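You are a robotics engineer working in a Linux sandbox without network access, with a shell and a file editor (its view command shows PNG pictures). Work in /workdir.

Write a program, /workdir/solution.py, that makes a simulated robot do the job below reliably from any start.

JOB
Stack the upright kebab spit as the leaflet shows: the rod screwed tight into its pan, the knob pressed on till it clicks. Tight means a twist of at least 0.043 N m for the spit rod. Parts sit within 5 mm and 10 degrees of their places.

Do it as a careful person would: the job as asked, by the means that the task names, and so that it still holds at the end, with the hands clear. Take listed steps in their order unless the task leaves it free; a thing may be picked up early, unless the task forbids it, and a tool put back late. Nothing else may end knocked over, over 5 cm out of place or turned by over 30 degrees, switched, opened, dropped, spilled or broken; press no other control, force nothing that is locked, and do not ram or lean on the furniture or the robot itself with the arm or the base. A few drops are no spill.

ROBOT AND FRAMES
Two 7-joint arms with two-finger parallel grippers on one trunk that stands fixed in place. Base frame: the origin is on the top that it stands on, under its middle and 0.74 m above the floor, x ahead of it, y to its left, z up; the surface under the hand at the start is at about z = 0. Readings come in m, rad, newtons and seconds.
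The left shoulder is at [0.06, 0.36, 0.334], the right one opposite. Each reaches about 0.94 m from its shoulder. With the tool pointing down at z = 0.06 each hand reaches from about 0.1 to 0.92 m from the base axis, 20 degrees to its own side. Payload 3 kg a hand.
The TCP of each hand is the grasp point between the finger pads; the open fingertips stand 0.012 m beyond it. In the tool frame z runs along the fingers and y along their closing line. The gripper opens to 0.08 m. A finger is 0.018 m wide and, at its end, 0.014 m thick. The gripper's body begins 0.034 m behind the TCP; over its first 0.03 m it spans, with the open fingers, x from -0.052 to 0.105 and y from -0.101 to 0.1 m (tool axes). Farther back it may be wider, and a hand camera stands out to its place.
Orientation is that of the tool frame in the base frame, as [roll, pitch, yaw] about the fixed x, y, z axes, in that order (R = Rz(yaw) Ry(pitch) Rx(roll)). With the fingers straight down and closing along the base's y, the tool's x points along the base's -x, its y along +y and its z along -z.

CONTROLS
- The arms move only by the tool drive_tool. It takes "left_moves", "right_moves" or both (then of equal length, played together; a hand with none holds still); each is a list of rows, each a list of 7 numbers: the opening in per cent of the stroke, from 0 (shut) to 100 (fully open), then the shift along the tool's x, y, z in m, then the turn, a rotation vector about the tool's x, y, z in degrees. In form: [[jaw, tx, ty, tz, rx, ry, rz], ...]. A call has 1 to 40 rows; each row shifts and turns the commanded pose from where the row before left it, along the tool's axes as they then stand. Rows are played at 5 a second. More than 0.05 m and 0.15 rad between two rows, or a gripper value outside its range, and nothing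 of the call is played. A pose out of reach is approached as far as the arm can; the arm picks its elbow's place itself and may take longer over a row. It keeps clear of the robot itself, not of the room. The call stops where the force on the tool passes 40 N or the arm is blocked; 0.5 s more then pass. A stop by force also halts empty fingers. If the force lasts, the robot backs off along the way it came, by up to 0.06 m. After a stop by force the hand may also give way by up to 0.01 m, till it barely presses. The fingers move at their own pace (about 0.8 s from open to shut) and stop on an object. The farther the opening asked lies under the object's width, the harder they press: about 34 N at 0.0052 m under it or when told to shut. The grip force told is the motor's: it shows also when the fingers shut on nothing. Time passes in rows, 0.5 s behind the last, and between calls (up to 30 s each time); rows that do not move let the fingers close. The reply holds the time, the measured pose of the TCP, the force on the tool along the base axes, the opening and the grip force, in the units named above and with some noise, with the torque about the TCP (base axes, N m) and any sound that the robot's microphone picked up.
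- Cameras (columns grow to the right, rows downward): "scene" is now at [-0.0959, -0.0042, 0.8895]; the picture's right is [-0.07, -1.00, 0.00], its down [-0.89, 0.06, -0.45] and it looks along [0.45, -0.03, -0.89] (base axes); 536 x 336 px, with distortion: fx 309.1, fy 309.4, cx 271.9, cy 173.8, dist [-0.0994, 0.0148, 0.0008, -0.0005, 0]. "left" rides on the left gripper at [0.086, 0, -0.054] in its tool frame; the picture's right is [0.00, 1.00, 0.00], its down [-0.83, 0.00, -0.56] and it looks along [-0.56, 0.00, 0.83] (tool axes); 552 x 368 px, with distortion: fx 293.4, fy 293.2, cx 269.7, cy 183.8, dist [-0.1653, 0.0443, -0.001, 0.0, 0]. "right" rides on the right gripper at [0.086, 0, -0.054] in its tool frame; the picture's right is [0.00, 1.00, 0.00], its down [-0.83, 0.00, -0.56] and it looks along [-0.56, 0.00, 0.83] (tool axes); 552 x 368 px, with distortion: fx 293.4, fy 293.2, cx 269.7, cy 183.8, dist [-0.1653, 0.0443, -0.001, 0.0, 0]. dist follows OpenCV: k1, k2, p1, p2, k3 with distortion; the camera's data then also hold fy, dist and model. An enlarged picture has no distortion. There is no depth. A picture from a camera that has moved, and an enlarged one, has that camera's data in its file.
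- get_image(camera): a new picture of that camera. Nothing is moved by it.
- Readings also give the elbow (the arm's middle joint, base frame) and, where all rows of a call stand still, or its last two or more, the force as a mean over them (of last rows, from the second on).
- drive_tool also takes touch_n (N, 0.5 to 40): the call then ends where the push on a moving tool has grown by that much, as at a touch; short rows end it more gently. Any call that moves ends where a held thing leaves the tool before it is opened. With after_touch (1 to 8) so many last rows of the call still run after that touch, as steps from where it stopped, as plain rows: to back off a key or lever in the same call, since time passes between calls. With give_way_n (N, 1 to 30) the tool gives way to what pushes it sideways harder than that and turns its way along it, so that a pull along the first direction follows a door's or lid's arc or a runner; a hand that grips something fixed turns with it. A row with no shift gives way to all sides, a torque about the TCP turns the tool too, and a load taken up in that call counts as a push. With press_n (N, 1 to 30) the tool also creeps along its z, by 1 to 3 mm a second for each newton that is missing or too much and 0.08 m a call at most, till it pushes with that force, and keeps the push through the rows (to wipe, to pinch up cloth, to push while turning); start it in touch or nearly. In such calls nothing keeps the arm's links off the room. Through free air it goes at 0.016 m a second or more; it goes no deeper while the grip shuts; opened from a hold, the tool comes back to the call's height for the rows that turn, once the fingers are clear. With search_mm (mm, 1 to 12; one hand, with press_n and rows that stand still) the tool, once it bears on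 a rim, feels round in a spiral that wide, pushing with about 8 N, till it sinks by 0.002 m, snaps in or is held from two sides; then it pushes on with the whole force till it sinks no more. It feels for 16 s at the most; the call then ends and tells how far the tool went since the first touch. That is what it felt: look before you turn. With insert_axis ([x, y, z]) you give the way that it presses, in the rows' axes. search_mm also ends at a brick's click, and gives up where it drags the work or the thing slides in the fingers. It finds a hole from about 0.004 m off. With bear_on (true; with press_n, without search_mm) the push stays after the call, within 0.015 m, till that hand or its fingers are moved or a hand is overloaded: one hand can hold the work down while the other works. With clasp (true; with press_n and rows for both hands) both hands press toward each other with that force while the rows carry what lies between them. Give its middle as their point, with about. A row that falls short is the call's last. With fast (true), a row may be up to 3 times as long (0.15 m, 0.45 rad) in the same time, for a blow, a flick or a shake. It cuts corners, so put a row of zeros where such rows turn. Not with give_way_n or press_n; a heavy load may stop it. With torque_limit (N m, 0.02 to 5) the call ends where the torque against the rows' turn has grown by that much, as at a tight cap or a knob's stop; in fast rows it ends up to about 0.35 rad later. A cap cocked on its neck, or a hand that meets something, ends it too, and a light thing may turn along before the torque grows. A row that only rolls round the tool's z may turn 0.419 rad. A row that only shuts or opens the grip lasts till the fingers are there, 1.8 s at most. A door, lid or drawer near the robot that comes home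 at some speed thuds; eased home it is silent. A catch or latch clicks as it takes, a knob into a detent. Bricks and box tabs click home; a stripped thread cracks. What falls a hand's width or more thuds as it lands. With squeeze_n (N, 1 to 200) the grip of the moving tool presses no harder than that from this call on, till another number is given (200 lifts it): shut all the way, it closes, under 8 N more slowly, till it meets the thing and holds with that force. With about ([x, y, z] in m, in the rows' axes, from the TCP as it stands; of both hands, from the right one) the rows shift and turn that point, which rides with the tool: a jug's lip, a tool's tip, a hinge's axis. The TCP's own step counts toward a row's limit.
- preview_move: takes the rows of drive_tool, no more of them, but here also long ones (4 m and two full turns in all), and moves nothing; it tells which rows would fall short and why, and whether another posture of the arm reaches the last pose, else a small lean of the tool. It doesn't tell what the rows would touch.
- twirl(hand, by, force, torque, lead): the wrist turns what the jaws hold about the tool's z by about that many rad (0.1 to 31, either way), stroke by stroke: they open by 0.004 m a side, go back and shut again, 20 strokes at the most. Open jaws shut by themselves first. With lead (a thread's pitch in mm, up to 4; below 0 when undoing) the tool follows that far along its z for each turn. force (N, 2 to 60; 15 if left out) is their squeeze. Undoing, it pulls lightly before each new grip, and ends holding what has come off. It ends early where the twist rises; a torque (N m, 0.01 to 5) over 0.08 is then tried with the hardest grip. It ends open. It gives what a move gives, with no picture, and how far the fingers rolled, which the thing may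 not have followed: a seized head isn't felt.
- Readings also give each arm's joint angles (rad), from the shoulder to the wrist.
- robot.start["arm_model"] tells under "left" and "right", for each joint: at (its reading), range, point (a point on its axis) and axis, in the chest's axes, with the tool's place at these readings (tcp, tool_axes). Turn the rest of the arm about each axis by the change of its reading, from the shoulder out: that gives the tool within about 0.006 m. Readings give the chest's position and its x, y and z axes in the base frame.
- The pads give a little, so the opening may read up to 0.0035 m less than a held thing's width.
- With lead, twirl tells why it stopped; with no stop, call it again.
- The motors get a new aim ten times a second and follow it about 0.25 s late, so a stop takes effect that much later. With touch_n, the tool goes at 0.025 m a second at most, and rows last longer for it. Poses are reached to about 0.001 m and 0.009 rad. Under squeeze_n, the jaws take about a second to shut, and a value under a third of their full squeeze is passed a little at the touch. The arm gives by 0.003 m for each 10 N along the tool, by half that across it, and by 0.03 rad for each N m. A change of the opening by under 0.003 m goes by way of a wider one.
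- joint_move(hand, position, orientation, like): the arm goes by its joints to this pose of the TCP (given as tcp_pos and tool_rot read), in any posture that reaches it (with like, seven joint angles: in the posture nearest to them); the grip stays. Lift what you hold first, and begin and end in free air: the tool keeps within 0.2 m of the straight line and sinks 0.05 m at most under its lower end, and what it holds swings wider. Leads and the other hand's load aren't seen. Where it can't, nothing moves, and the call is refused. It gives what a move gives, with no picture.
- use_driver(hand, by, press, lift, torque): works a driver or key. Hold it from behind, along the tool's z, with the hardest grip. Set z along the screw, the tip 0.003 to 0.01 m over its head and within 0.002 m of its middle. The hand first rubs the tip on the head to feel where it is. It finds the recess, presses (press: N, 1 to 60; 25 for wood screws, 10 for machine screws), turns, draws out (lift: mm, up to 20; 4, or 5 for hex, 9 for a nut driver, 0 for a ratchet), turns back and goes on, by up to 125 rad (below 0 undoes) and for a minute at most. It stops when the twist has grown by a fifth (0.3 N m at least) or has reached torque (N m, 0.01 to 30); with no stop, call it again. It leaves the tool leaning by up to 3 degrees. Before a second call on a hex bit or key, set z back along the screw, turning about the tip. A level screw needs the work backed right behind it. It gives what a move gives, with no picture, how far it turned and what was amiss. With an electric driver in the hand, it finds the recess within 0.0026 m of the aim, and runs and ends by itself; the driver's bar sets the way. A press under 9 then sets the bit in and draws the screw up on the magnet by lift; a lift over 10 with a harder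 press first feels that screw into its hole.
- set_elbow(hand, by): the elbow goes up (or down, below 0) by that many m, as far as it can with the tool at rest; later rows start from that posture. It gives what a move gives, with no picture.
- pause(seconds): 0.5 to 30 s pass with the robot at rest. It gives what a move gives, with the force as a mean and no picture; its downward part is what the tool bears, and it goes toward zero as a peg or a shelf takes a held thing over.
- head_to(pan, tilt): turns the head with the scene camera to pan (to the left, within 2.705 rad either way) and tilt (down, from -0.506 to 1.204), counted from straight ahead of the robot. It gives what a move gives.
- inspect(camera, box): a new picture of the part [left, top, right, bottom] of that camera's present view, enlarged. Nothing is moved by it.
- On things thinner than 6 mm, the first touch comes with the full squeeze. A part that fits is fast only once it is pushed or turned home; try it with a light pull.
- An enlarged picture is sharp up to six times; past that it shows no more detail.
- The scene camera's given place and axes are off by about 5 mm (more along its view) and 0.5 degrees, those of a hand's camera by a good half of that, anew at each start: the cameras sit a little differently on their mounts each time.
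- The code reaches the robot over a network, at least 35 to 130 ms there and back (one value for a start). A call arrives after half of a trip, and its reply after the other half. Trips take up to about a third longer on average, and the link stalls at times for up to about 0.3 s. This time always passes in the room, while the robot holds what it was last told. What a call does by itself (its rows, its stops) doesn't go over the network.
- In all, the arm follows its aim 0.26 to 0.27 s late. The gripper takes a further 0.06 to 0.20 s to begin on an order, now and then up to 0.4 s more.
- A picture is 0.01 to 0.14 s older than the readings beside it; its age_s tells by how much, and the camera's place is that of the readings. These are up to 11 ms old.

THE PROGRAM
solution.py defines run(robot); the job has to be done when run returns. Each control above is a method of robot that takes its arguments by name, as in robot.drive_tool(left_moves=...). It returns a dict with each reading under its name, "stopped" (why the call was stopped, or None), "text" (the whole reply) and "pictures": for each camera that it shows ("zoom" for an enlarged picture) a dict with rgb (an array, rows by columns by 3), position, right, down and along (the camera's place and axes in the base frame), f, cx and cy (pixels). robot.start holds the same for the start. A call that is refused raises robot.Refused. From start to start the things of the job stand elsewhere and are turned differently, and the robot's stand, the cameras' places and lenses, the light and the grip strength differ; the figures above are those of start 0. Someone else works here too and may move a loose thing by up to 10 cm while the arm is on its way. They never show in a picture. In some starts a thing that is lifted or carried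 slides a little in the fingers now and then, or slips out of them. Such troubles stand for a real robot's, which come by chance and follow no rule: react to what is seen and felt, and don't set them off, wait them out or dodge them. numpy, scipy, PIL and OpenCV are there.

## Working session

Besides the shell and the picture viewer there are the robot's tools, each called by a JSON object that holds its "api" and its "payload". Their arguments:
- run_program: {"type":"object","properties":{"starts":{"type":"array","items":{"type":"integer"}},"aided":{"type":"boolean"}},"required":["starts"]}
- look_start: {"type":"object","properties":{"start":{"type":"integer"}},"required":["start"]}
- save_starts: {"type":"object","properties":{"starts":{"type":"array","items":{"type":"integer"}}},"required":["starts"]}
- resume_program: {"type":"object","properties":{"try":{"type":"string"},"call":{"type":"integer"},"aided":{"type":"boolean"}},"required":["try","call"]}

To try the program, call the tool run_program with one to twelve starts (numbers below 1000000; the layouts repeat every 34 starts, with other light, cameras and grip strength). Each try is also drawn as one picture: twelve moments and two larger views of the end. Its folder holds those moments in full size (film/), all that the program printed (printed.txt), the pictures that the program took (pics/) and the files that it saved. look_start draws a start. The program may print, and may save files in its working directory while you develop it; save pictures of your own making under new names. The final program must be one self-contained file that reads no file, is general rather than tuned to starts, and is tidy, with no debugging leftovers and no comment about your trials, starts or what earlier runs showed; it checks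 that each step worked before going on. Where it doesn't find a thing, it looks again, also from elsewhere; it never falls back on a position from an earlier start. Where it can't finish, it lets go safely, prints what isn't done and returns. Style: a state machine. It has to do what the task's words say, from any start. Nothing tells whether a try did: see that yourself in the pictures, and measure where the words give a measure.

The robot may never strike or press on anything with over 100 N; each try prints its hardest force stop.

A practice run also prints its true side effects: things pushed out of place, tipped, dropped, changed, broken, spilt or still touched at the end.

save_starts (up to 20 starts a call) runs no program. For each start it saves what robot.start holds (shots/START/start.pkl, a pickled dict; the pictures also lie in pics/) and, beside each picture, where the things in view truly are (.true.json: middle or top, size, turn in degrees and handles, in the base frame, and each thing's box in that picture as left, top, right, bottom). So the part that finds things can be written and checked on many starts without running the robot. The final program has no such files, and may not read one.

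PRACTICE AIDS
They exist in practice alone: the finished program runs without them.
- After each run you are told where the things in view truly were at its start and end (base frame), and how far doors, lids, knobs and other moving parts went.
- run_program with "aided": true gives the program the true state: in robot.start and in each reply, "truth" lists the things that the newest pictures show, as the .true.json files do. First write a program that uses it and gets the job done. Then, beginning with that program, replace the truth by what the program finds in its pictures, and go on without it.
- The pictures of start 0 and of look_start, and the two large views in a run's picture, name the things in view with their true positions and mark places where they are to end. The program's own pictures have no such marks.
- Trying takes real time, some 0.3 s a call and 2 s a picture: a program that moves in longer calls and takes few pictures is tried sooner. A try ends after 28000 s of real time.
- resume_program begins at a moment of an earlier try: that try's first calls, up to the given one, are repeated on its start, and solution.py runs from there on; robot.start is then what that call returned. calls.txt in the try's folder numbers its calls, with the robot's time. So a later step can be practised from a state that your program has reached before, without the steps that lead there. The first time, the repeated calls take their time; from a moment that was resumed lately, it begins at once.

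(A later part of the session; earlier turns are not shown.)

```bash
cd /workdir && cat src/c_plan.py
```

```text
# ---------------------------------------------------------------- arms and room

UPPER_ARM = np.array([0.0825, 0.0, 0.316])
FOREARM = np.array([-0.0825, 0.0, 0.384])
WRIST_TO_TCP = np.array([-0.088, 0.0, 0.207])
REST = np.array([0.0, -0.55, 0.0, 1.5, 0.0, 1.3, 0.0])
STROKE = 0.08
FINGERTIP = 0.012
PALM = 0.034
COLUMN = 0.103

# Balls (x, y, z, radius) that cover each link, from the foot to the hand, in the link's own frame.
LINK_BALLS = [
    [(-0.09, 0, -0.28, 0.085), (-0.01, 0, -0.27, 0.08)],
    [(0, -0.074, 0, 0.056), (0, -0.03, 0, 0.058), (0, -0.03, -0.065, 0.058), (0, 0, -0.12, 0.058),
     (0, 0, -0.18, 0.058)],
    [(0, 0.03, 0, 0.058), (0, 0.074, 0, 0.056), (0, 0.03, 0.065, 0.058), (0, 0, 0.12, 0.058), (0, 0, 0.17, 0.058)],
    [(0, 0, 0.215, 0.058), (0.02, 0.015, 0.26, 0.058), (0.0825, 0.06, 0.316, 0.054), (0.0825, 0.02, 0.316, 0.056)],
    [(0, -0.02, 0, 0.056), (0, -0.06, 0, 0.054), (-0.06, -0.015, 0.055, 0.058), (-0.0825, 0, 0.1, 0.058),
     (-0.0825, 0, 0.159, 0.056)],
    [(0, 0.04, -0.18, 0.048), (0, 0.075, -0.125, 0.04), (0, 0.088, -0.065, 0.04), (0, 0.035, 0, 0.054),
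     (0, 0.08, 0, 0.052)],
    [(0, -0.01, 0, 0.05), (-0.088, 0, -0.035, 0.048), (-0.088, 0, 0.015, 0.048), (-0.04, 0, -0.02, 0.05)],
    [(0, 0, -0.135, 0.047), (0.088, 0, -0.064, 0.025), (0.055, 0, -0.09, 0.022), (-0.032, 0, -0.064, 0.022)]
    + [(0, y, z, r) for y in (-0.078, -0.04, 0, 0.04, 0.078) for z, r in ((-0.058, 0.025), (-0.088, 0.031))],
]
FLANGE_BALLS = [(0, -0.06, -0.125, 0.03), (-0.06, 0, -0.125, 0.03)]
FINGER_BALLS = [(0, y, z, 0.014) for y in (-0.047, 0, 0.047) for z in (0, -0.022)]
MAST_BALLS = np.array([(0, 0, 0.02, 0.06), (0.05, 0, 0.11, 0.035), (-0.05, 0, 0.11, 0.04), (-0.12, 0, 0.9, 0.11)]
                      + [(-0.13 * s, 0, 0.09 + 0.72 * s, 0.04) for s in np.linspace(0, 1, 15)])


class Chain:
    """Kinematics of one arm. Every method takes arrays of postures."""

    def __init__(self, model, chest):
        self.signs = np.where(np.arange(7) % 2, 1.0, np.sign(model["axis"][0][2]))
        self.shoulder = np.add(chest, model["point"][0])
        self.low, self.high = np.array(model["range"]).T

    def frames(self, q):
        q = np.asarray(q, float) * self.signs
        rots = [np.broadcast_to(np.eye(3), q.shape[:-1] + (3, 3))]
        for i, axis in enumerate("zyzyzyz"):
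            rots.append(rots[-1] @ turn(axis, q[..., i]))
        elbow = self.shoulder + rots[3] @ UPPER_ARM
        wrist = elbow + rots[4] @ FOREARM
        shoulder = np.broadcast_to(self.shoulder, elbow.shape)
        return [shoulder] * 4 + [elbow, wrist, wrist, wrist + rots[6] @ WRIST_TO_TCP], rots

    def pose(self, q):
        origins, rots = self.frames(q)
        return origins[7], rots[7]

    def balls(self, q, extra=()):
        """Centres, radii and link numbers of the arm's balls; the extra ones ride on the tool as link 8."""
        origins, rots = self.frames(q)
        groups = [np.reshape(g, (-1, 4)) for g in LINK_BALLS + [FLANGE_BALLS + list(extra)]]
        centres = [o[..., None, :] + g[:, :3] @ transposed(r)
                   for o, r, g in zip(origins + origins[7:], rots + rots[7:], groups)]
        links = np.repeat(np.arange(9), [len(g) for g in groups])
        return np.concatenate(centres, -2), np.concatenate(groups)[:, 3], links

    def solve(self, position, rotation, q7, branch):
        """Postures for tool poses, given the last joint and one of four branches; NaN where there is none."""
        q7 = q7 * self.signs[6]
        r6 = rotation @ turn("z", -q7)
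        wrist = position - self.shoulder - r6 @ WRIST_TO_TCP
        a, b = np.linalg.norm(UPPER_ARM), np.linalg.norm(FOREARM)
        straight = math.atan2(UPPER_ARM[0], UPPER_ARM[2]) - math.atan2(FOREARM[0], FOREARM[2])
        with np.errstate(invalid="ignore"):
            q4 = straight + np.arccos(((wrist ** 2).sum(-1) - a * a - b * b) / (2 * a * b))
            v4 = -(turn("y", -q4) @ UPPER_ARM + FOREARM)
            v6 = -apply(transposed(r6), wrist)
            q5 = np.arcsin(-v6[..., 1] / v4[..., 0])
        q5 = np.where(branch % 2, np.sign(q5) * np.pi - q5, q5)
        q6 = np.arctan2(v4[..., 0] * np.cos(q5), v4[..., 2]) - np.arctan2(v6[..., 0], v6[..., 2])
        q6 = (q6 + 1.5) % (2 * np.pi) - 1.5
        r3 = r6 @ turn("y", -q6) @ turn("z", -q5) @ turn("y", -q4)
        sign = np.where(branch // 2, -1.0, 1.0)
        q1 = np.arctan2(sign * r3[..., 1, 2], sign * r3[..., 0, 2])
        q2 = sign * np.arccos(np.clip(r3[..., 2, 2], -1, 1))
        q3 = np.arctan2(sign * r3[..., 2, 1], -sign * r3[..., 2, 0])
        return np.stack(np.broadcast_arrays(q1, q2, q3, q4, q5, q6, q7), -1) * self.signs

    def slack(self, q):
        """How far the joints are from their ends and the elbow from being stretched."""
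        return np.nan_to_num(np.minimum(np.minimum(q - self.low, self.high - q).min(-1), (q[..., 3] - 0.6) / 2), nan=-1)

    def nearest(self, position, rotation, q):
        """The posture for a tool pose that lies nearest to q, or None."""
        options = self.solve(position, rotation, q[6] + np.linspace(-0.6, 0.6, 81)[:, None], np.arange(4)).reshape(-1, 7)
        options = options[self.slack(options) > 0.04]
        if not len(options):
            return None
        return options[np.argmin(np.linalg.norm(options - q, axis=1) + 0.02 / self.slack(options))]


def ball_gap(centres, radii, other_centres, other_radii):
    """The least distance between two sets of balls."""
    squares = ((centres ** 2).sum(-1)[..., None] + (other_centres ** 2).sum(-1)[..., None, :]
               - 2 * centres @ transposed(other_centres))
    return (np.sqrt(np.maximum(squares, 0)) - radii[:, None] - other_radii).min((-1, -2))


class Room:
    """What the arms have to keep clear of. The defaults are the narrowest room, for use before the survey."""
    SILL = 0.03
    LEAFLET_DEPTH, LEAFLET_HEIGHT = 0.2, 0.27
    LEAFLET_FACE = unit(np.array([-0.265, 0.0, 0.14]))

    def __init__(self, side_wall=0.52, back_wall=0.7, leaflet_front=0.47, leaflet_sides=(-0.3, 0.4)):
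        self.side_wall, self.back_wall = side_wall, back_wall
        self.leaflet_front, self.leaflet_sides = leaflet_front, leaflet_sides

    def to_leaflet(self, x, y, z):
        ahead = x - self.leaflet_front
        return np.max([ahead * self.LEAFLET_FACE[0] + z * self.LEAFLET_FACE[2], z - self.LEAFLET_HEIGHT,
                       self.leaflet_sides[0] - y, y - self.leaflet_sides[1], ahead - self.LEAFLET_DEPTH], 0)

    def hides(self, eye, points):
        """Which points lie in or behind the leaflet or a wall."""
        rays = points + np.linspace(0, 0.3, 7)[:, None, None, None] * unit(eye - points)
        return ((self.to_leaflet(*np.moveaxis(rays, -1, 0)).min(0) < 0.004)
                | (points[..., 0] > self.back_wall) | (points[..., 1] > self.side_wall))

    def gap(self, centres, radii, links, posts):
        """The least distance from the arm's balls to the walls, the leaflet, the table and the posts on it."""
        x, y, z = np.moveaxis(centres, -1, 0)
        sill = self.SILL * np.clip((z + radii - 0.1) / 0.05, 0, 1) * np.clip((0.32 - z + radii) / 0.05, 0, 1)
        gaps = [self.side_wall - sill - y, self.back_wall - sill - x, self.to_leaflet(x, y, z),
                z - np.where(links >= 7, 0.014, 0.06)]
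        for px, py, radius, top in posts:
            gaps.append(np.hypot(np.maximum(np.hypot(x - px, y - py) - radius, 0), np.maximum(z - top, 0)))
        return np.where(links >= 3, np.min(gaps, 0) - radii, np.inf).min(-1)


class Planner:
    """Chooses postures and paths for one arm among upright posts (x, y, radius, top) and the other arm's balls."""
    TIGHT, ROOMY = 0.006, 0.03

    def __init__(self, chain, room, posts, other_balls):
        self.chain, self.room, self.posts = chain, room, posts
        self.fixed = (np.concatenate([other_balls[0], MAST_BALLS[:, :3]]),
                      np.concatenate([other_balls[1], MAST_BALLS[:, 3]]))
        self.random = np.random.default_rng(0)

    def gap(self, centres, radii, links):
        """The least distance from balls of this arm to the room, the mast, the other arm and both arms' columns."""
        moving = links >= 2
        gaps = [self.room.gap(centres, radii, links, self.posts),
                ball_gap(centres[..., moving, :], radii[moving], *self.fixed) - 0.012]
        for side, first_link in ((1, 5), (-1, 3)):
            offset = centres - self.chain.shoulder * [1, side, 1]
            to_column = np.hypot(np.hypot(offset[..., 0], offset[..., 1]), np.maximum(offset[..., 2] + 0.03, 0))
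            gaps.append((to_column - radii - COLUMN)[..., (links >= first_link) & (links < 8)].min(-1))
        return np.min(gaps, 0)

    def clearance(self, q, extra=()):
        centres, radii, links = self.chain.balls(q, extra)
        gap = self.gap(centres, radii, links)
        for outer, inner in ((links >= 6, links <= 2), (links == 5, links <= 1), (links >= 7, np.isin(links, (3, 4)))):
            own = ball_gap(centres[..., outer, :], radii[outer], centres[..., inner, :], radii[inner])
            gap = np.minimum(gap, 2 * (own - 0.012))
        return gap

    def postures(self, positions, rotations, costs, near, extra=(), pull=0.25):
        """Yields (cost, pose number, posture) for the tool poses given, the best first, one posture for each pose."""
        hand = np.array(LINK_BALLS[7] + FLANGE_BALLS + list(extra))
        links = np.where(np.arange(len(hand)) < len(LINK_BALLS[7]), 7, 8)
        room = self.gap(positions[:, None] + hand[:, :3] @ transposed(rotations), hand[:, 3], links)
        number = np.flatnonzero((room > self.TIGHT) & np.isfinite(costs))
        q7 = np.arange(self.chain.low[6] + 0.1, self.chain.high[6] - 0.1, 0.1)
        q = self.chain.solve(positions[number, None, None], rotations[number, None, None], q7[:, None], np.arange(4))
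        number, q = np.repeat(number, 4 * len(q7)), q.reshape(-1, 7)
        usable = self.chain.slack(q) > 0.06
        q, number = q[usable], number[usable]
        cost = (costs[number] + 0.1 / self.chain.slack(q) + 0.35 * q[:, 4] ** 2 + 0.2 * q[:, 2] ** 2
                + pull * np.linalg.norm(q - near, axis=1))
        order = np.argsort(cost + 0.02 / np.minimum(room[number], 0.06))
        seen = set()
        for first in range(0, len(order), 1000):
            batch = order[first:first + 1000]
            gap = self.clearance(q[batch], extra)
            batch, gap = batch[gap > self.TIGHT], gap[gap > self.TIGHT]
            total = cost[batch] + 0.02 / np.minimum(gap, 0.06)
            for i in np.argsort(total):
                if number[batch[i]] not in seen:
                    seen.add(number[batch[i]])
                    yield total[i], number[batch[i]], q[batch[i]]

    def follow(self, q, shift, extra=()):
        """The posture that a straight shift of the tool leads to from q, or None if the way is not clear."""
        position, rotation = self.chain.pose(q)
        steps = math.ceil(np.linalg.norm(shift) / 0.015)
        for i in range(1, steps + 1):
            after = self.chain.nearest(position + shift * i / steps, rotation, q)
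            if after is None or np.abs(after - q).max() > 0.3 or self.clearance(after, extra) < self.TIGHT:
                return None
            q = after
        return q

    def path(self, start, goal, extra=()):
        """Postures that lead from start to goal in straight joint moves, or None. Grows a tree from either end."""
        ends = np.array([start, goal])
        end_gaps = self.clearance(ends, extra) - 0.004

        def advance(a, b):
            q = np.linspace(a, b, 2 + int(np.abs(b - a).max() / 0.04))
            needed = (end_gaps + 0.03 * np.linalg.norm(q[:, None] - ends, axis=-1)).min(-1)
            blocked = np.flatnonzero(self.clearance(q, extra) < np.minimum(needed, self.ROOMY))
            return q[blocked[0] * 2 // 3] if len(blocked) else b

        def grow(tree, aim):
            route = min(tree, key=lambda r: np.abs(r[-1] - aim).sum())
            tree.append(route + [advance(route[-1], aim)])
            return tree[-1]

        if advance(start, goal) is goal:
            return self.in_legs([start, goal])
        trees, routes = ([[start]], [[goal]]), []
        for i in range(900):
            aim = self.random.dirichlet([1, 1, 0.5]) @ [start, goal, REST]
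            aim = np.clip(aim + self.random.normal(0, 0.2 + i / 900, 7), self.chain.low + 0.1, self.chain.high - 0.1)
            aim[3] = max(aim[3], 0.8)
            one = grow(trees[i % 2], aim)
            other = grow(trees[1 - i % 2], one[-1])
            if other[-1] is one[-1]:
                route = (one + other[-2::-1])[::-1 if i % 2 else 1]
                short = [route.pop(0)]
                while route:
                    far = next(k for k in reversed(range(len(route))) if not k or advance(short[-1], route[k]) is route[k])
                    short.append(route[far])
                    route = route[far + 1:]
                routes.append(short)
                if len(routes) >= 6:
                    break
        if not routes:
            return None
        return self.in_legs(min(routes, key=lambda r: (np.linalg.norm(np.diff(r, axis=0), axis=1) + 0.3).sum()))

    def in_legs(self, route):
        """Cuts a route into legs along which the tool stays near a straight line."""
        legs = []
        for a, b in zip(route, route[1:]):
            places = self.chain.pose(np.linspace(a, b, 9))[0]
            bow = np.linalg.norm(places - np.linspace(places[0], places[-1], 9), axis=1).max()
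            sink = min(places[0, 2], places[-1, 2]) - places[:, 2].min()
            split = bow > 0.08 or sink > 0.02 or np.abs(b - a).max() > 2.0
            legs += self.in_legs([a, (a + b) / 2, b]) if split else [b]
        return legs
```

```bash
cd /workdir && cat src/d_see.py src/d_shape.py
```

```text
# ---------------------------------------------------------------- finding things

CELL = 0.002
WORK_AREA = np.array([[0.0, -0.54], [0.7, 0.64]])
LEAFLET_WIDTH = 0.42


def tile_boxes(view):
    """Boxes of a third of the picture's width that together cover the working area."""
    corners = view.project(np.array([[x, y, 0.0] for x in (0.0, 0.3, 0.68) for y in (-0.5, 0.0, 0.58)]))
    low, high = np.maximum(corners.min(0), 0), np.minimum(corners.max(0), view.size)
    size = view.size // 3
    starts = [np.linspace(a, b - s, math.ceil((b - a - 6) / (s - 6))).astype(int) for a, b, s in zip(low, high, size)]
    return [[int(u), int(v), int(u + size[0]), int(v + size[1])] for u in starts[0] for v in starts[1]]


class Map:
    """A level piece of the room as some views show it, seen from above."""

    def __init__(self, views, low, high, height, room=None):
        xs, ys = (np.arange(a, b, CELL) for a, b in zip(low, high))
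        self.points = np.stack(np.meshgrid(xs, ys, [height], indexing="ij"), -1)[:, :, 0]
        self.view = views[0]
        colours, count = 0, 0
        for view in views:
            pixels = view.project(self.points)
            colours, count = colours + view.sample(pixels) * view.inside(pixels)[..., None], count + view.inside(pixels)
        self.colours = colours / np.maximum(count, 1)[..., None]
        self.seen = count > 0
        if room:
            self.seen &= ~room.hides(self.view.position, self.points)

    def paint(self, kind):
        return (self.view.paint(kind, self.colours) * self.seen).astype(np.float32)

    def share(self, kind, inner, outer):
        """For each place, how much of a ring round it has that kind's colour."""
        reach = math.ceil(outer / CELL)
        ring = within(CELL * np.hypot(*np.mgrid[-reach:reach + 1, -reach:reach + 1]), inner, outer, CELL)
        return cv2.filter2D(self.paint(kind), -1, ring / ring.sum(), borderType=cv2.BORDER_CONSTANT)

    def blobs(self, kind, least=0.4):
        """(score, x, y) of the places where that kind's colour fills a disc of its size and no more, the best first."""
        radius = SHAPES[kind][0]
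        score = self.share(kind, 0.007 if kind in SLICES else -1, radius - 0.001)
        score -= 2 * self.share(kind, radius + 0.01, radius + 0.022)
        if f"{kind} skin" in PAINTS:
            score *= 0.4 + 0.8 * np.minimum(self.share(f"{kind} skin", radius - 0.006, radius + 0.008) / 0.08, 1)
        found = []
        while score.max() > least:
            best = np.unravel_index(score.argmax(), score.shape)
            found.append((float(score[best]), *self.points[best][:2]))
            score[np.linalg.norm(self.points - self.points[best], axis=-1) < 1.6 * radius] = 0
        return found


def read_room(view):
    """The walls, where the table's colour ends, and the leaflet, a band of paper with table before and beside it."""
    plan = Map([view], (0.2, -0.6), (0.9, 0.9), 0.0)
    xs, ys = plan.points[:, 0, 0], plan.points[0, :, 1]
    table = cv2.blur(plan.paint("table"), (3, 3))
    side_wall = ys[np.flatnonzero(table.mean(0) > 0.2)[-1]]
    back_wall = xs[np.flatnonzero(table.mean(1) > 0.1)[-1]]
    ahead, aside = CELL * np.mgrid[-25:26, -125:126]
    sheet = (ahead >= 0) & (np.abs(aside) < LEAFLET_WIDTH / 2)
    before = (ahead < 0) & (ahead > -0.015) & (np.abs(aside) < LEAFLET_WIDTH / 2)
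    beside = (ahead >= 0) & (ahead < 0.02) & (np.abs(aside) > LEAFLET_WIDTH / 2) & (np.abs(aside) < 0.23)
    pattern = 2 * sheet / sheet.sum() - before / before.sum() - beside / beside.sum()
    score = cv2.filter2D(plan.paint("paper") - table, -1, pattern)
    score[(xs < 0.4) | (xs > back_wall - 0.12)] = -9
    front, middle, _ = plan.points[np.unravel_index(score.argmax(), score.shape)]
    return Room(side_wall - 0.008, back_wall - 0.008, front - 0.008,
                (middle - LEAFLET_WIDTH / 2 - 0.008, middle + LEAFLET_WIDTH / 2 + 0.008))


def find_things(views, room, kinds, area=WORK_AREA):
    """The things of those kinds that the views show, the clearest first, each with its score."""
    plan = Map(views, *area, 0.014, room)
    things = []
    for score, x, y, kind in sorted(((*blob, kind) for kind in kinds for blob in plan.blobs(kind)), reverse=True):
        part = Part.standing(kind, (x, y), BOARD_TOP / 2 * (kind in SLICES))
        if all(np.linalg.norm((part.centre - other.centre)[:2]) > 0.7 * (part.radius + other.radius) for _, other in things):
            things.append((score, part))
    return things


# ---------------------------------------------------------------- fitting outlines

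# Each thing's edges: its silhouette, and circles that are a hole's rim or some other line.
# Each is the hull of a few rings (height, radius).
OUTLINES = {
    "pan": {"silhouette": [(0.018, 0.088)], "line": [(0.02, 0.024)], "hole": [(0.0189, 0.0033)]},
    "holder": {"silhouette": [(0.0, 0.0424), (0.04, 0.0424)], "line": [(0.04, 0.0424)]},
    "knob": {"silhouette": [(0.0, 0.0126), (0.01, 0.0134), (0.0267, 0.0118), (0.03, 0.0052)], "line": [(0.0267, 0.0115)]},
    "patty": {"silhouette": [(0.0, 0.024), (0.005, 0.028), (0.013, 0.028), (0.018, 0.024)], "hole": [(0.0174, 0.0054)]},
}
for _kind, _face in {"onion": 0.0262, "tomato": 0.026, "zucchini": 0.0224, "lemon": 0.0238}.items():
    _radius, _height = SHAPES[_kind]
    OUTLINES[_kind] = {"silhouette": [(_height * (1 + s) / 2, _radius + (_face - _radius) * s * s) for s in np.linspace(-1, 1, 5)],
                       "line": [(_height, _face)], "hole": [(_height - 0.0009, 0.0051)]}
CONTRAST = np.array([[1 / 3, 2, 0], [1 / 3, -2, 2], [1 / 3, 0, -2]])
EDGE_NOISE = 0.0004


def hull_edge(view, part, rings, count):
    """Points round the hull of some rings as the view sees it, in the part's axes, and their normals in the picture."""
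    angles = np.radians(np.arange(45, 405, 90 if part.kind == "holder" else 5))
    points = np.array([(r * math.cos(a), r * math.sin(a), h) for h, r in rings for a in angles])
    pixels = view.project(part.place(points))
    hull = cv2.convexHull(pixels.astype(np.float32), returnPoints=False)[:, 0]
    hull = np.append(hull, hull[0])
    way = np.append(0, np.cumsum(np.linalg.norm(np.diff(pixels[hull], axis=0), axis=1)))
    stops = np.linspace(0, way[-1], count, endpoint=False)
    points = np.stack([np.interp(stops, way, c) for c in points[hull].T], -1)
    along = unit(np.diff(pixels[hull], axis=0))[np.searchsorted(way, stops, "right") - 1]
    return points, along[:, ::-1] * [1, -1]


class Edge:
    """One of a part's edges, as found near to where a view should show it."""

    def __init__(self, view, part, reach, sort):
        hole = sort == "hole"
        self.view, self.scale = view, abs(view.metres_per_pixel(part.centre))
        self.points, self.normals = hull_edge(view, part, OUTLINES[part.kind][sort], 24 if hole else 72)
        pixels = view.project(part.place(self.points))
        window = max(2, round(0.0015 / self.scale))
        span = math.ceil(2 * reach / self.scale) + 2 * window
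        steps = np.arange(-span, span + 1)
        lines = pixels[:, None] + steps[:, None] * self.normals[:, None]
        sideways = self.normals[:, None, ::-1] * [1, -1]
        colours = np.mean([view.sample(lines + k * sideways) for k in (-1.5, 0, 1.5)], 0)
        slopes = gaussian_filter1d(colours @ CONTRAST, 1.0, 1, order=1) / (colours.mean((1, 2))[:, None, None] + 10)
        slope = np.maximum(slopes[..., 0], 0) if hole else np.linalg.norm(slopes, axis=-1)
        strength = np.sqrt(slope)
        if sort == "silhouette":
            paint = np.max([view.paint(kind, colours) for kind in (part.kind, f"{part.kind} skin") if kind in PAINTS or kind == "pan"], 0)
            paint = uniform_filter1d(paint, 2 * window + 1, 1)
            strength *= np.clip(0.2 + np.roll(paint, window + 1, 1) - np.roll(paint, -window - 1, 1), 0.1, 1)
        peaks = (slope > np.roll(slope, 1, 1)) & (slope >= np.roll(slope, -1, 1)) & (np.abs(steps) <= span - 2 * window)
        score = strength * peaks * view.inside(lines) * np.exp(-0.5 * (steps * self.scale / reach) ** 2)
        rows, best = np.arange(len(pixels)), np.clip(score.argmax(1), 1, 2 * span - 1)
        before, at, after = (slope[rows, best + k] for k in (-1, 0, 1))
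        fine = 0.5 * (before - after) / np.minimum(before + after - 2 * at, -1e-9)
        self.found = pixels + (steps[best] + np.clip(fine, -1, 1))[:, None] * self.normals
        self.visible = view.inside(pixels)
        self.strength = strength[rows, best] * (score[rows, best] > 0) * self.visible
        self.weights = np.minimum(self.strength / 0.12, 1)

    def misses(self, part):
        """How far the part's edge lies outside of what was found, in metres."""
        return ((self.view.project(part.place(self.points)) - self.found) * self.normals).sum(1) * self.scale

    def residuals(self, part, noise):
        misses = self.misses(part) / noise
        return np.sign(misses) * np.sqrt(np.log1p(misses ** 2) * self.weights * 12 / len(misses))

    def support(self, part):
        """How well the picture bears the edge out, from 0 to 1."""
        near = np.exp(-0.5 * (self.misses(part) / (0.0009 if part.kind == "patty" else 0.0006)) ** 2)
        return float((np.tanh(self.strength / 0.2) * near).sum() / max(self.visible.sum(), len(near) / 2))


def fit(views, guess, spread, reaches=(0.006, 0.004, 0.003, 0.002, 0.001), axes=np.eye(3), mount_spread=None):
    """Fits a part's outline to the views. The spread tells how far it may be from the guess, along and about the axes.

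    With a mount spread the error of the camera's mount is fitted too. Returns the part, the mount's error and each
    view's support.
    """
    spread = np.append(spread, np.zeros(6) if mount_spread is None else mount_spread)
    free = np.flatnonzero(spread)
    values = np.zeros(12)

    def unpack(x):
        values[free] = x * spread[free]
        if mount_spread is not None:
            for view in views:
                view.mount(values[6:])
        return guess.moved((values[:6].reshape(2, 3) @ axes.T).ravel())

    def residuals(x):
        part = unpack(x)
        return np.concatenate([x] + [edge.residuals(part, max(reach / 3, EDGE_NOISE)) for edge in edges])

    x = np.zeros(len(free))
    for reach in reaches:
        part = unpack(x)
        sorts = OUTLINES[part.kind] if reach < 0.0035 else ["silhouette"]
        edges = [Edge(view, part, reach, sort) for sort in sorts for view in views]
        x = least_squares(residuals, x, max_nfev=12, ftol=1e-4).x
    part = unpack(x)
    return part, values[6:], np.reshape([edge.support(part) for edge in edges], (-1, len(views)))
```

```bash
cd /workdir && cat src/e_arm.py src/f_job.py dev_log.py
```

```text
# ---------------------------------------------------------------- the robot

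class Link:
    """Calls the robot and keeps its latest readings."""

    def __init__(self, robot):
        self.robot, self.readings = robot, dict(robot.start)

    def call(self, control, **arguments):
        try:
            reply = getattr(self.robot, control)(**arguments)
        except self.robot.Refused as refusal:
            raise Retry(f"{control} was refused: {refusal}") from None
        self.readings.update(reply)
        return reply


class Arm:
    """One arm with its gripper and its camera."""

    def __init__(self, link, name):
        self.link, self.name = link, name
        self.chain = Chain(link.readings["arm_model"][name], link.readings["chest position"])
        self.lens = View(link.readings["pictures"][name], self.pose)
        self.mount_error = np.zeros(6)
        self.jaw = 100.0

    def read(self, what):
        return np.array(self.link.readings[f"{self.name}_{what}"], float)

    @property
    def pose(self):
        return self.read("tcp_pos"), Rotation.from_euler("xyz", self.read("tool_rot")).as_matrix()

    @property
    def posture(self):
        return self.read("joint angles")

    def camera(self):
        """The camera's place and line of sight in the tool's axes."""
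        position, rotation = self.lens.tool
        return rotation.T @ (self.lens.position - position), rotation.T @ self.lens.axes[2]

    def drive(self, steps, **options):
        rows = [[self.jaw, *map(float, step)] for step in steps]
        return self.link.call("drive_tool", **{f"{self.name}_moves": rows}, **options)

    def move(self, position, rotation=None, step=0.015, **options):
        """Moves the tool along a straight line. Tells whether something stopped it."""
        start, frame = self.pose
        spin = Rotation.from_matrix(frame.T @ (frame if rotation is None else rotation)).as_rotvec()
        count = min(38, 1 + int(max(np.linalg.norm(position - start) / step, np.linalg.norm(spin) / 0.08)))
        frames = frame @ Rotation.from_rotvec(np.outer(np.arange(count) / count, spin)).as_matrix()
        steps = [[*(f.T @ (position - start) / count), *np.degrees(spin / count)] for f in frames]
        return self.drive(steps + [np.zeros(6)] * 2, **options)["stopped"]

    def shift(self, offset, **options):
        return self.move(self.pose[0] + offset, **options)

    def go(self, q, splits=3):
        """Moves by the joints. Where the robot refuses, goes by halves, and drives the last short stretch."""
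        position, rotation = self.chain.pose(q)
        try:
            return self.link.call("joint_move", hand=self.name, position=position.tolist(), like=q.tolist(),
                                  orientation=Rotation.from_matrix(rotation).as_euler("xyz").tolist())["stopped"]
        except Retry:
            if np.abs(q - self.posture).max() < 0.4:
                return self.move(position, rotation)
            if not splits:
                raise
        return self.go((q + self.posture) / 2, splits - 1) or self.go(q, splits - 1)

    def open(self, width=STROKE):
        self.jaw = 100 * min(width / STROKE, 1.0)
        self.drive([np.zeros(6)])

    def shut(self, force):
        self.jaw = 0.0
        self.drive([np.zeros(6)], squeeze_n=force)
        return float(self.read("width"))

    def force(self):
        self.link.call("pause", seconds=0.8)
        return self.read("force")

    def look(self, point=None, radius=None):
        """A picture from the hand camera: enlarged round a point, or else the whole view."""
        if point is None:
            picture = self.link.call("get_image", camera=self.name)["pictures"][self.name]
            return View(picture, self.pose, self.mount_error)
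        (position, rotation), (first_position, first_rotation) = self.pose, self.lens.tool
        point = first_position + first_rotation @ rotation.T @ (point - position)
        half = self.lens.size * min(radius / abs(self.lens.metres_per_pixel(point)) / self.lens.size[1], 0.5)
        middle = np.clip(self.lens.project(point), half, self.lens.size - half)
        box = [int(v) for v in (*(middle - half), *(middle + half))]
        picture = self.link.call("inspect", camera=self.name, box=box)["pictures"]["zoom"]
        return View(picture, self.pose, self.mount_error)


# ---------------------------------------------------------------- the job

PAD = 0.005
PINCH = dict.fromkeys(SLICES, 0.009) | {"knob": 0.014, "rod": 0.107}
SQUEEZE = dict.fromkeys(SLICES, 15) | {"knob": 200, "rod": 200}
HOVER = 0.07
YAWS = np.radians(np.arange(0, 360, 10))
TIGHT_TORQUE = 0.08
TROUBLES_PER_STEP = 8


def grid(*ranges):
    return [a.ravel() for a in np.meshgrid(*ranges)]


class Job:
    """The state machine. Each state is a method that returns the next one."""

    def __init__(self, robot):
        self.link = Link(robot)
        self.arms = [Arm(self.link, "left"), Arm(self.link, "right")]
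        self.room = Room(side_wall=max(0.52, self.arm.pose[0][1] + 0.1))
        self.things, self.pan, self.table = [], None, None
        self.calibrated = set()
        self.step = self.troubles = 0
        self.part = self.held = None
        self.views = []
        self.rod_in_pan = False

    def run(self):
        state = self.survey
        while state:
            try:
                state = state()
            except Retry as trouble:
                print(f"{self.kind}: {trouble}")
                self.troubles += 1
                state = self.recover if self.troubles <= TROUBLES_PER_STEP else self.give_up

    @property
    def kind(self):
        return STEPS[min(self.step, len(STEPS) - 1)]

    @property
    def stack_top(self):
        return HUB_TOP + sum(SHAPES[kind][1] for kind in STEPS[:self.step] if kind in SLICES)

    # ---- moving about

    def planner(self, arm, spit=True, other_posture=None):
        other = self.arms[arm is self.arms[0]]
        posts = [thing.post() for thing in self.things]
        if self.pan is not None:
            posts.append(self.pan.post())
            if self.rod_in_pan and spit:
                posts += [(*self.pan.centre[:2], 0.03, self.stack_top), (*self.pan.centre[:2], 0.008, SPIT_TOP + 0.01)]
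        posture = other.posture if other_posture is None else other_posture
        return Planner(arm.chain, self.room, posts, other.chain.balls(posture, FINGER_BALLS)[:2])

    def travel(self, arm, goal):
        if np.abs(arm.posture - goal).max() < 0.03:
            return
        load = self.held.balls() if self.held and arm is self.arm else []
        legs = self.planner(arm).path(arm.posture, goal, FINGER_BALLS + load)
        if legs is None:
            raise Retry(f"no clear path for the {arm.name} arm")
        for leg in legs:
            stopped = arm.go(leg)
            if stopped:
                raise Retry(stopped)

    def take_over(self, arm):
        """Makes this arm the working one and sends the other one to rest."""
        self.travel(self.arms[arm is self.arms[0]], REST)
        self.arm = arm

    def park(self):
        self.take_over(self.arm)
        self.travel(self.arm, REST)

    def view_posture(self, arm, point, earlier=(), distance=0.18):
        """(cost, posture) for looking at a point from another side than the earlier views, or None."""
        yaws, leans = grid(YAWS, np.radians([0, -15, -30, 15]))
        rotations = pointing_down(yaws, leans)
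        place, gaze = arm.camera()
        positions = point - rotations @ (place + distance * gaze)
        costs = 2 * np.abs(leans)
        for view in earlier:
            costs += 12 * np.maximum(0.75 - np.linalg.norm(rotations @ gaze - unit(point - view.position), axis=1), 0)
        planner = self.planner(arm, other_posture=REST)
        for cost, _, q in planner.postures(positions, rotations, costs, arm.posture, FINGER_BALLS):
            return cost, q
        return None

    def look_at(self, point, radius, earlier=(), distance=0.18):
        choice = self.view_posture(self.arm, point, earlier, distance)
        if choice is None:
            raise Retry("no posture to look from")
        self.travel(self.arm, choice[1])
        return self.arm.look(point, radius)

    # ---- planning grasps and deliveries

    def delivery(self, arm, held, low, high):
        """(cost, posture) with the held thing upright over the pan, its foot at high and free to sink to low."""
        rotations = pointing_down(YAWS) @ swing(held.axis, -UP)
        positions = np.append(self.pan.centre[:2], low) - rotations @ held.at(0)
        planner = self.planner(arm, spit=False, other_posture=REST)
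        choices = planner.postures(positions, rotations, np.zeros(len(YAWS)), arm.posture, pull=0.1)
        for cost, _, q in itertools.islice(choices, 8):
            above = planner.follow(q, UP * (high - low))
            if above is not None:
                return cost, above
        return None

    def delivery_heights(self, held):
        """How low the held thing's foot goes over the pan, and where it hovers before."""
        if held.kind == "rod":
            return ROD_FOOT_LOOSE, HUB_TOP + 0.035
        if held.kind == "knob":
            return KNOB_FOOT_HOME, SPIT_TOP + 0.04
        room_under_palm = (PALM + held.at(0)[2]) / max(-held.axis[2], 0.3)
        return max(self.stack_top + 0.002, SPIT_TOP + 0.004 - room_under_palm), SPIT_TOP + 0.04

    def plan_grasp(self, arm, part, views=(), leans=(0, -9, 9, -18, 18, -27, 27, -38)):
        """(cost, position, rotation, posture above it) of the best grasp that this arm can also deliver, or None."""
        yaws, leans, offsets = grid(YAWS, np.radians(leans), (0, -0.011, 0.011) if part.kind in SLICES else (0.0,))
        frames = swing(UP, part.axis) @ pointing_down(yaws)
        rotations = frames @ turn("y", -leans)
        positions = part.at(PINCH[part.kind]) + offsets[:, None] * frames[..., 0] - PAD * rotations[..., 2]
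        costs = 5 * np.abs(leans) + 200 * np.abs(offsets)
        planner = self.planner(arm, spit=part.kind != "rod", other_posture=REST)
        deliveries = {}
        for cost, k, q in itertools.islice(planner.postures(positions, rotations, costs, arm.posture, pull=0.1), 40):
            if leans[k] not in deliveries:
                held = part.into(positions[k], rotations[k])
                deliveries[leans[k]] = self.delivery(arm, held, *self.delivery_heights(held))
            for way in (UP,) if part.kind == "rod" else (-rotations[k, :, 2], UP):
                above = planner.follow(q, way * HOVER) if deliveries[leans[k]] else None
                if above is not None:
                    return cost + deliveries[leans[k]][0], positions[k], rotations[k], above
        return None

    def best_arm(self, part, **options):
        plans = [(self.plan_grasp(arm, part, **options), arm) for arm in self.arms]
        plans = [(plan[0] + 0.5 * (arm is not self.arm), arm) for plan, arm in plans if plan]
        return min(plans, key=lambda p: p[0])[1] if plans else None

    # ---- states

    def survey(self):
        self.park()
        self.link.call("head_to", pan=0.0, tilt=1.15)
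        whole = View(self.link.call("get_image", camera="scene")["pictures"]["scene"])
        tiles = [View(self.link.call("inspect", camera="scene", box=box)["pictures"]["zoom"]) for box in tile_boxes(whole)]
        self.room, self.pan, self.things = read_survey(whole, tiles)
        return self.calibrate

    def calibrate(self):
        for arm in self.arms:
            if arm.name in self.calibrated:
                continue
            self.take_over(arm)
            views = []
            for distance in (0.24, 0.2, 0.24, 0.2):
                views.append(self.look_at(self.pan.at(HUB_TOP), 0.1, views, distance))
                self.pan = fit_pan(views[-1:], self.pan)
                arm.look(self.pan.at(HUB_TOP), 0.03)
            self.calibrated.add(arm.name)
        return self.choose

    def choose(self):
        for part in self.things:
            if part.kind == self.kind:
                self.things.remove(part)
                arm = self.best_arm(part)
                if arm:
                    self.part = part
                    self.take_over(arm)
                    return self.examine
        raise Retry("none found within reach")

    def examine(self):
        self.things.append(self.part)
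        self.views = []
        for _ in range(2):
            distance, radius = (0.22, 0.07) if self.kind == "rod" else (0.18, 0.06)
            self.views.append(self.look_at(self.part.centre, radius, self.views, distance))
            self.part = fit_part(self.views, self.part)
        self.things.pop()
        return self.grasp

    def take_hold(self, plan):
        _, position, rotation, above = plan
        self.arm.open(2 * self.part.radius + 0.022)
        self.things.append(self.part)
        self.travel(self.arm, above)
        self.things.pop()
        self.views.append(self.arm.look(self.part.centre, 0.07 if self.kind == "rod" else 0.045))
        part = fit_part(self.views, self.part)
        position, self.part = position + part.centre - self.part.centre, part
        self.arm.move(position, rotation, step=0.005, touch_n=3)
        if self.arm.pose[0][2] - position[2] > 0.001:
            self.arm.shift(UP * 0.002)
        width = self.arm.shut(SQUEEZE[self.kind])
        if abs(width - 2 * self.part.radius + 0.001) > 0.004:
            raise Retry(f"the fingers closed to {width:.4f} m")
        self.held = self.part.into(*self.arm.pose)

    def grasp(self):
        plan = self.plan_grasp(self.arm, self.part, self.views)
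        if plan is None:
            raise Retry("no grasp")
        self.take_hold(plan)
        stopped = self.arm.move(self.arm.chain.pose(plan[3])[0])
        if stopped:
            raise Retry(stopped)
        return self.carry

    def carry(self):
        low, high = self.delivery_heights(self.held)
        plan = self.delivery(self.arm, self.held, low, high)
        if plan is None:
            raise Retry("no way to bring it over the pan")
        self.travel(self.arm, plan[1])
        view = self.arm.look()
        self.pan = fit_pan([view], self.pan)
        held = self.held.out_of(*self.arm.pose)
        view = self.arm.look(held.centre, 0.05 if self.kind == "rod" else 0.035)
        self.held = fit_held(view, held).into(*self.arm.pose)
        return {"rod": self.seat_rod, "knob": self.press_knob}.get(self.kind, self.thread_slice)

    def lower_to(self, height, **options):
        """Brings the held thing upright onto the pan's axis with its foot at that height."""
        rotation = self.arm.pose[1]
        rotation = swing(rotation @ self.held.axis, UP) @ rotation
        return self.arm.move(np.append(self.pan.centre[:2], height) - rotation @ self.held.at(0), rotation, **options)

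    def let_go(self, width, rise):
        self.arm.open(width)
        self.held = None
        self.arm.shift(UP * rise)

    def seat_rod(self):
        self.lower_to(HUB_TOP + 0.004, touch_n=3)
        self.arm.look(self.pan.at(HUB_TOP), 0.025)
        self.lower_to(ROD_FOOT_LOOSE - 0.004, step=0.002, touch_n=3)
        self.arm.look(self.pan.at(HUB_TOP), 0.025)
        self.let_go(0.03, HOVER)
        self.rod_in_pan = True
        return self.screw_rod

    def screw_rod(self):
        self.part = Part.standing("rod", self.pan.centre, ROD_FOOT_LOOSE)
        arm = self.best_arm(self.part, leans=(0,))
        self.take_over(arm)
        self.views = []
        self.take_hold(self.plan_grasp(arm, self.part, leans=(0,)))
        self.held = None
        for _ in range(8):
            reply = self.link.call("twirl", hand=arm.name, by=12, force=15, torque=0.07, lead=1.0)
            position, rotation = arm.pose
            arm.open(0.016)
            arm.move(np.append(self.pan.centre[:2], position[2]), swing(rotation[:, 2], -UP) @ rotation)
            if reply["stopped"]:
                break
        arm.shut(200)
        arm.drive([[0, 0, 0, 0, 0, 4]] * 6, torque_limit=TIGHT_TORQUE)
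        self.let_go(0.03, 0.09)
        return self.verify

    def thread_slice(self):
        low, high = self.delivery_heights(self.held)
        self.lower_to(SPIT_TOP + 0.008)
        self.lower_to(low, step=0.005, touch_n=3)
        self.arm.look()
        self.let_go(2 * self.held.radius + 0.016, 0.095)
        return self.verify

    def press_knob(self):
        self.lower_to(SPIT_TOP + 0.008)
        self.lower_to(KNOB_FOOT_HOME - 0.004, step=0.003, touch_n=6)
        self.arm.look()
        self.let_go(0.05, HOVER)
        return self.verify

    def verify(self):
        self.arm.look(self.pan.at(0.09), 0.07)
        self.step, self.troubles = self.step + 1, 0
        return self.choose if self.step < len(STEPS) else self.finish

    def recover(self):
        self.arm.open()
        self.held = None
        self.arm.shift(UP * 0.05, touch_n=5)
        return self.survey

    def finish(self):
        self.park()
        print("The spit is stacked.")

    def give_up(self):
        print("Not done:", ", ".join(STEPS[self.step:]))


def run(robot):
    Job(robot).run()


# ---- development harness (not part of the final program)
import pickle, sys, time
np.set_printoptions(precision=4, suppress=True, linewidth=190)
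LOG = []; JOB = [None]; TRUTH = [[]]; STATE = ['']
NAMES = {'spit drip pan': 'pan', 'onion slice': 'onion', 'kefta patty': 'patty', 'tomato slice': 'tomato', 'zucchini slice': 'zucchini',
         'lemon slice': 'lemon', 'spit rod': 'rod', 'spit knob': 'knob', 'rod holder': 'holder'}
_out = open('log.txt', 'w'); _print = print
def print(*a, **k):
    _print(*a, **k, file=_out, flush=True)
    if a and isinstance(a[0], str) and (a[0].startswith(('Not done', 'The spit')) or a[0].split(':')[0] in STEPS): _print(a[0][:90])
_call = Link.call
def _logged(self, control, **arguments):
    try: reply = _call(self, control, **arguments)
    except Retry as e:
        print('    REFUSED', STATE[0], e, arguments.get('position')); raise
    job = JOB[0]
    if 'truth' in reply: TRUTH[0] = reply['truth']
    if reply.get('pictures'):
        cam = arguments['camera']; pic = list(reply['pictures'].values())[0]
        arm = {a.name: a for a in job.arms}.get(cam)
        LOG.append(dict(state=STATE[0], kind=job.kind, step=job.step, cam=cam, control=control, pic={k: v for k, v in pic.items() if k != 'rgb'},
                        tool=arm and arm.pose, width=arm and float(arm.read('width')), truth=reply.get('truth'), mount=arm and arm.mount_error,
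                        part=job.part and (job.part.centre, job.part.axis), held=job.held and (job.held.centre, job.held.axis), pan=job.pan and job.pan.centre))
    extra = [l for l in reply['text'].split('\n') if not l.startswith(('left_', 'right_', 'chest', 'head pan', 'clock', 'truth', 'stops so far', 'hardest press', 'stopped')) and 'joints allow' not in l and l.strip()]
    if not reply.get('pictures') and (reply.get('stopped') or extra):
        a = job.arm
        print(f"    [{STATE[0]}] {control} t={reply['clock']} p={a.pose[0]} F={a.read('force')} w={a.read('width')}", (reply.get('stopped') or '')[:110], [e[:140] for e in extra])
    return reply
Link.call = _logged
def _wrap(name):
    f = getattr(Job, name)
    def g(self, *a, **k):
        STATE[0] = name; t0 = time.process_time()
        try: return f(self, *a, **k)
        finally:
            if name not in ('choose', 'examine') or time.process_time() - t0 > 8: print(f"{self.link.readings['clock']:.0f}s {name} {self.kind} {self.arm.name} pics={len(LOG)} cpu={time.process_time() - t0:.1f}")
    setattr(Job, name, g)
for _n in 'survey search calibrate choose examine grasp carry seat_rod screw_rod thread_slice press_knob verify recover put_down finish give_up'.split():
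    if hasattr(Job, _n): _wrap(_n)
def run(robot):
    JOB[0] = Job(robot); TRUTH[0] = robot.start.get('truth', [])
    try: JOB[0].run()
    finally: pickle.dump(LOG, open('log.pkl', 'wb'))
```

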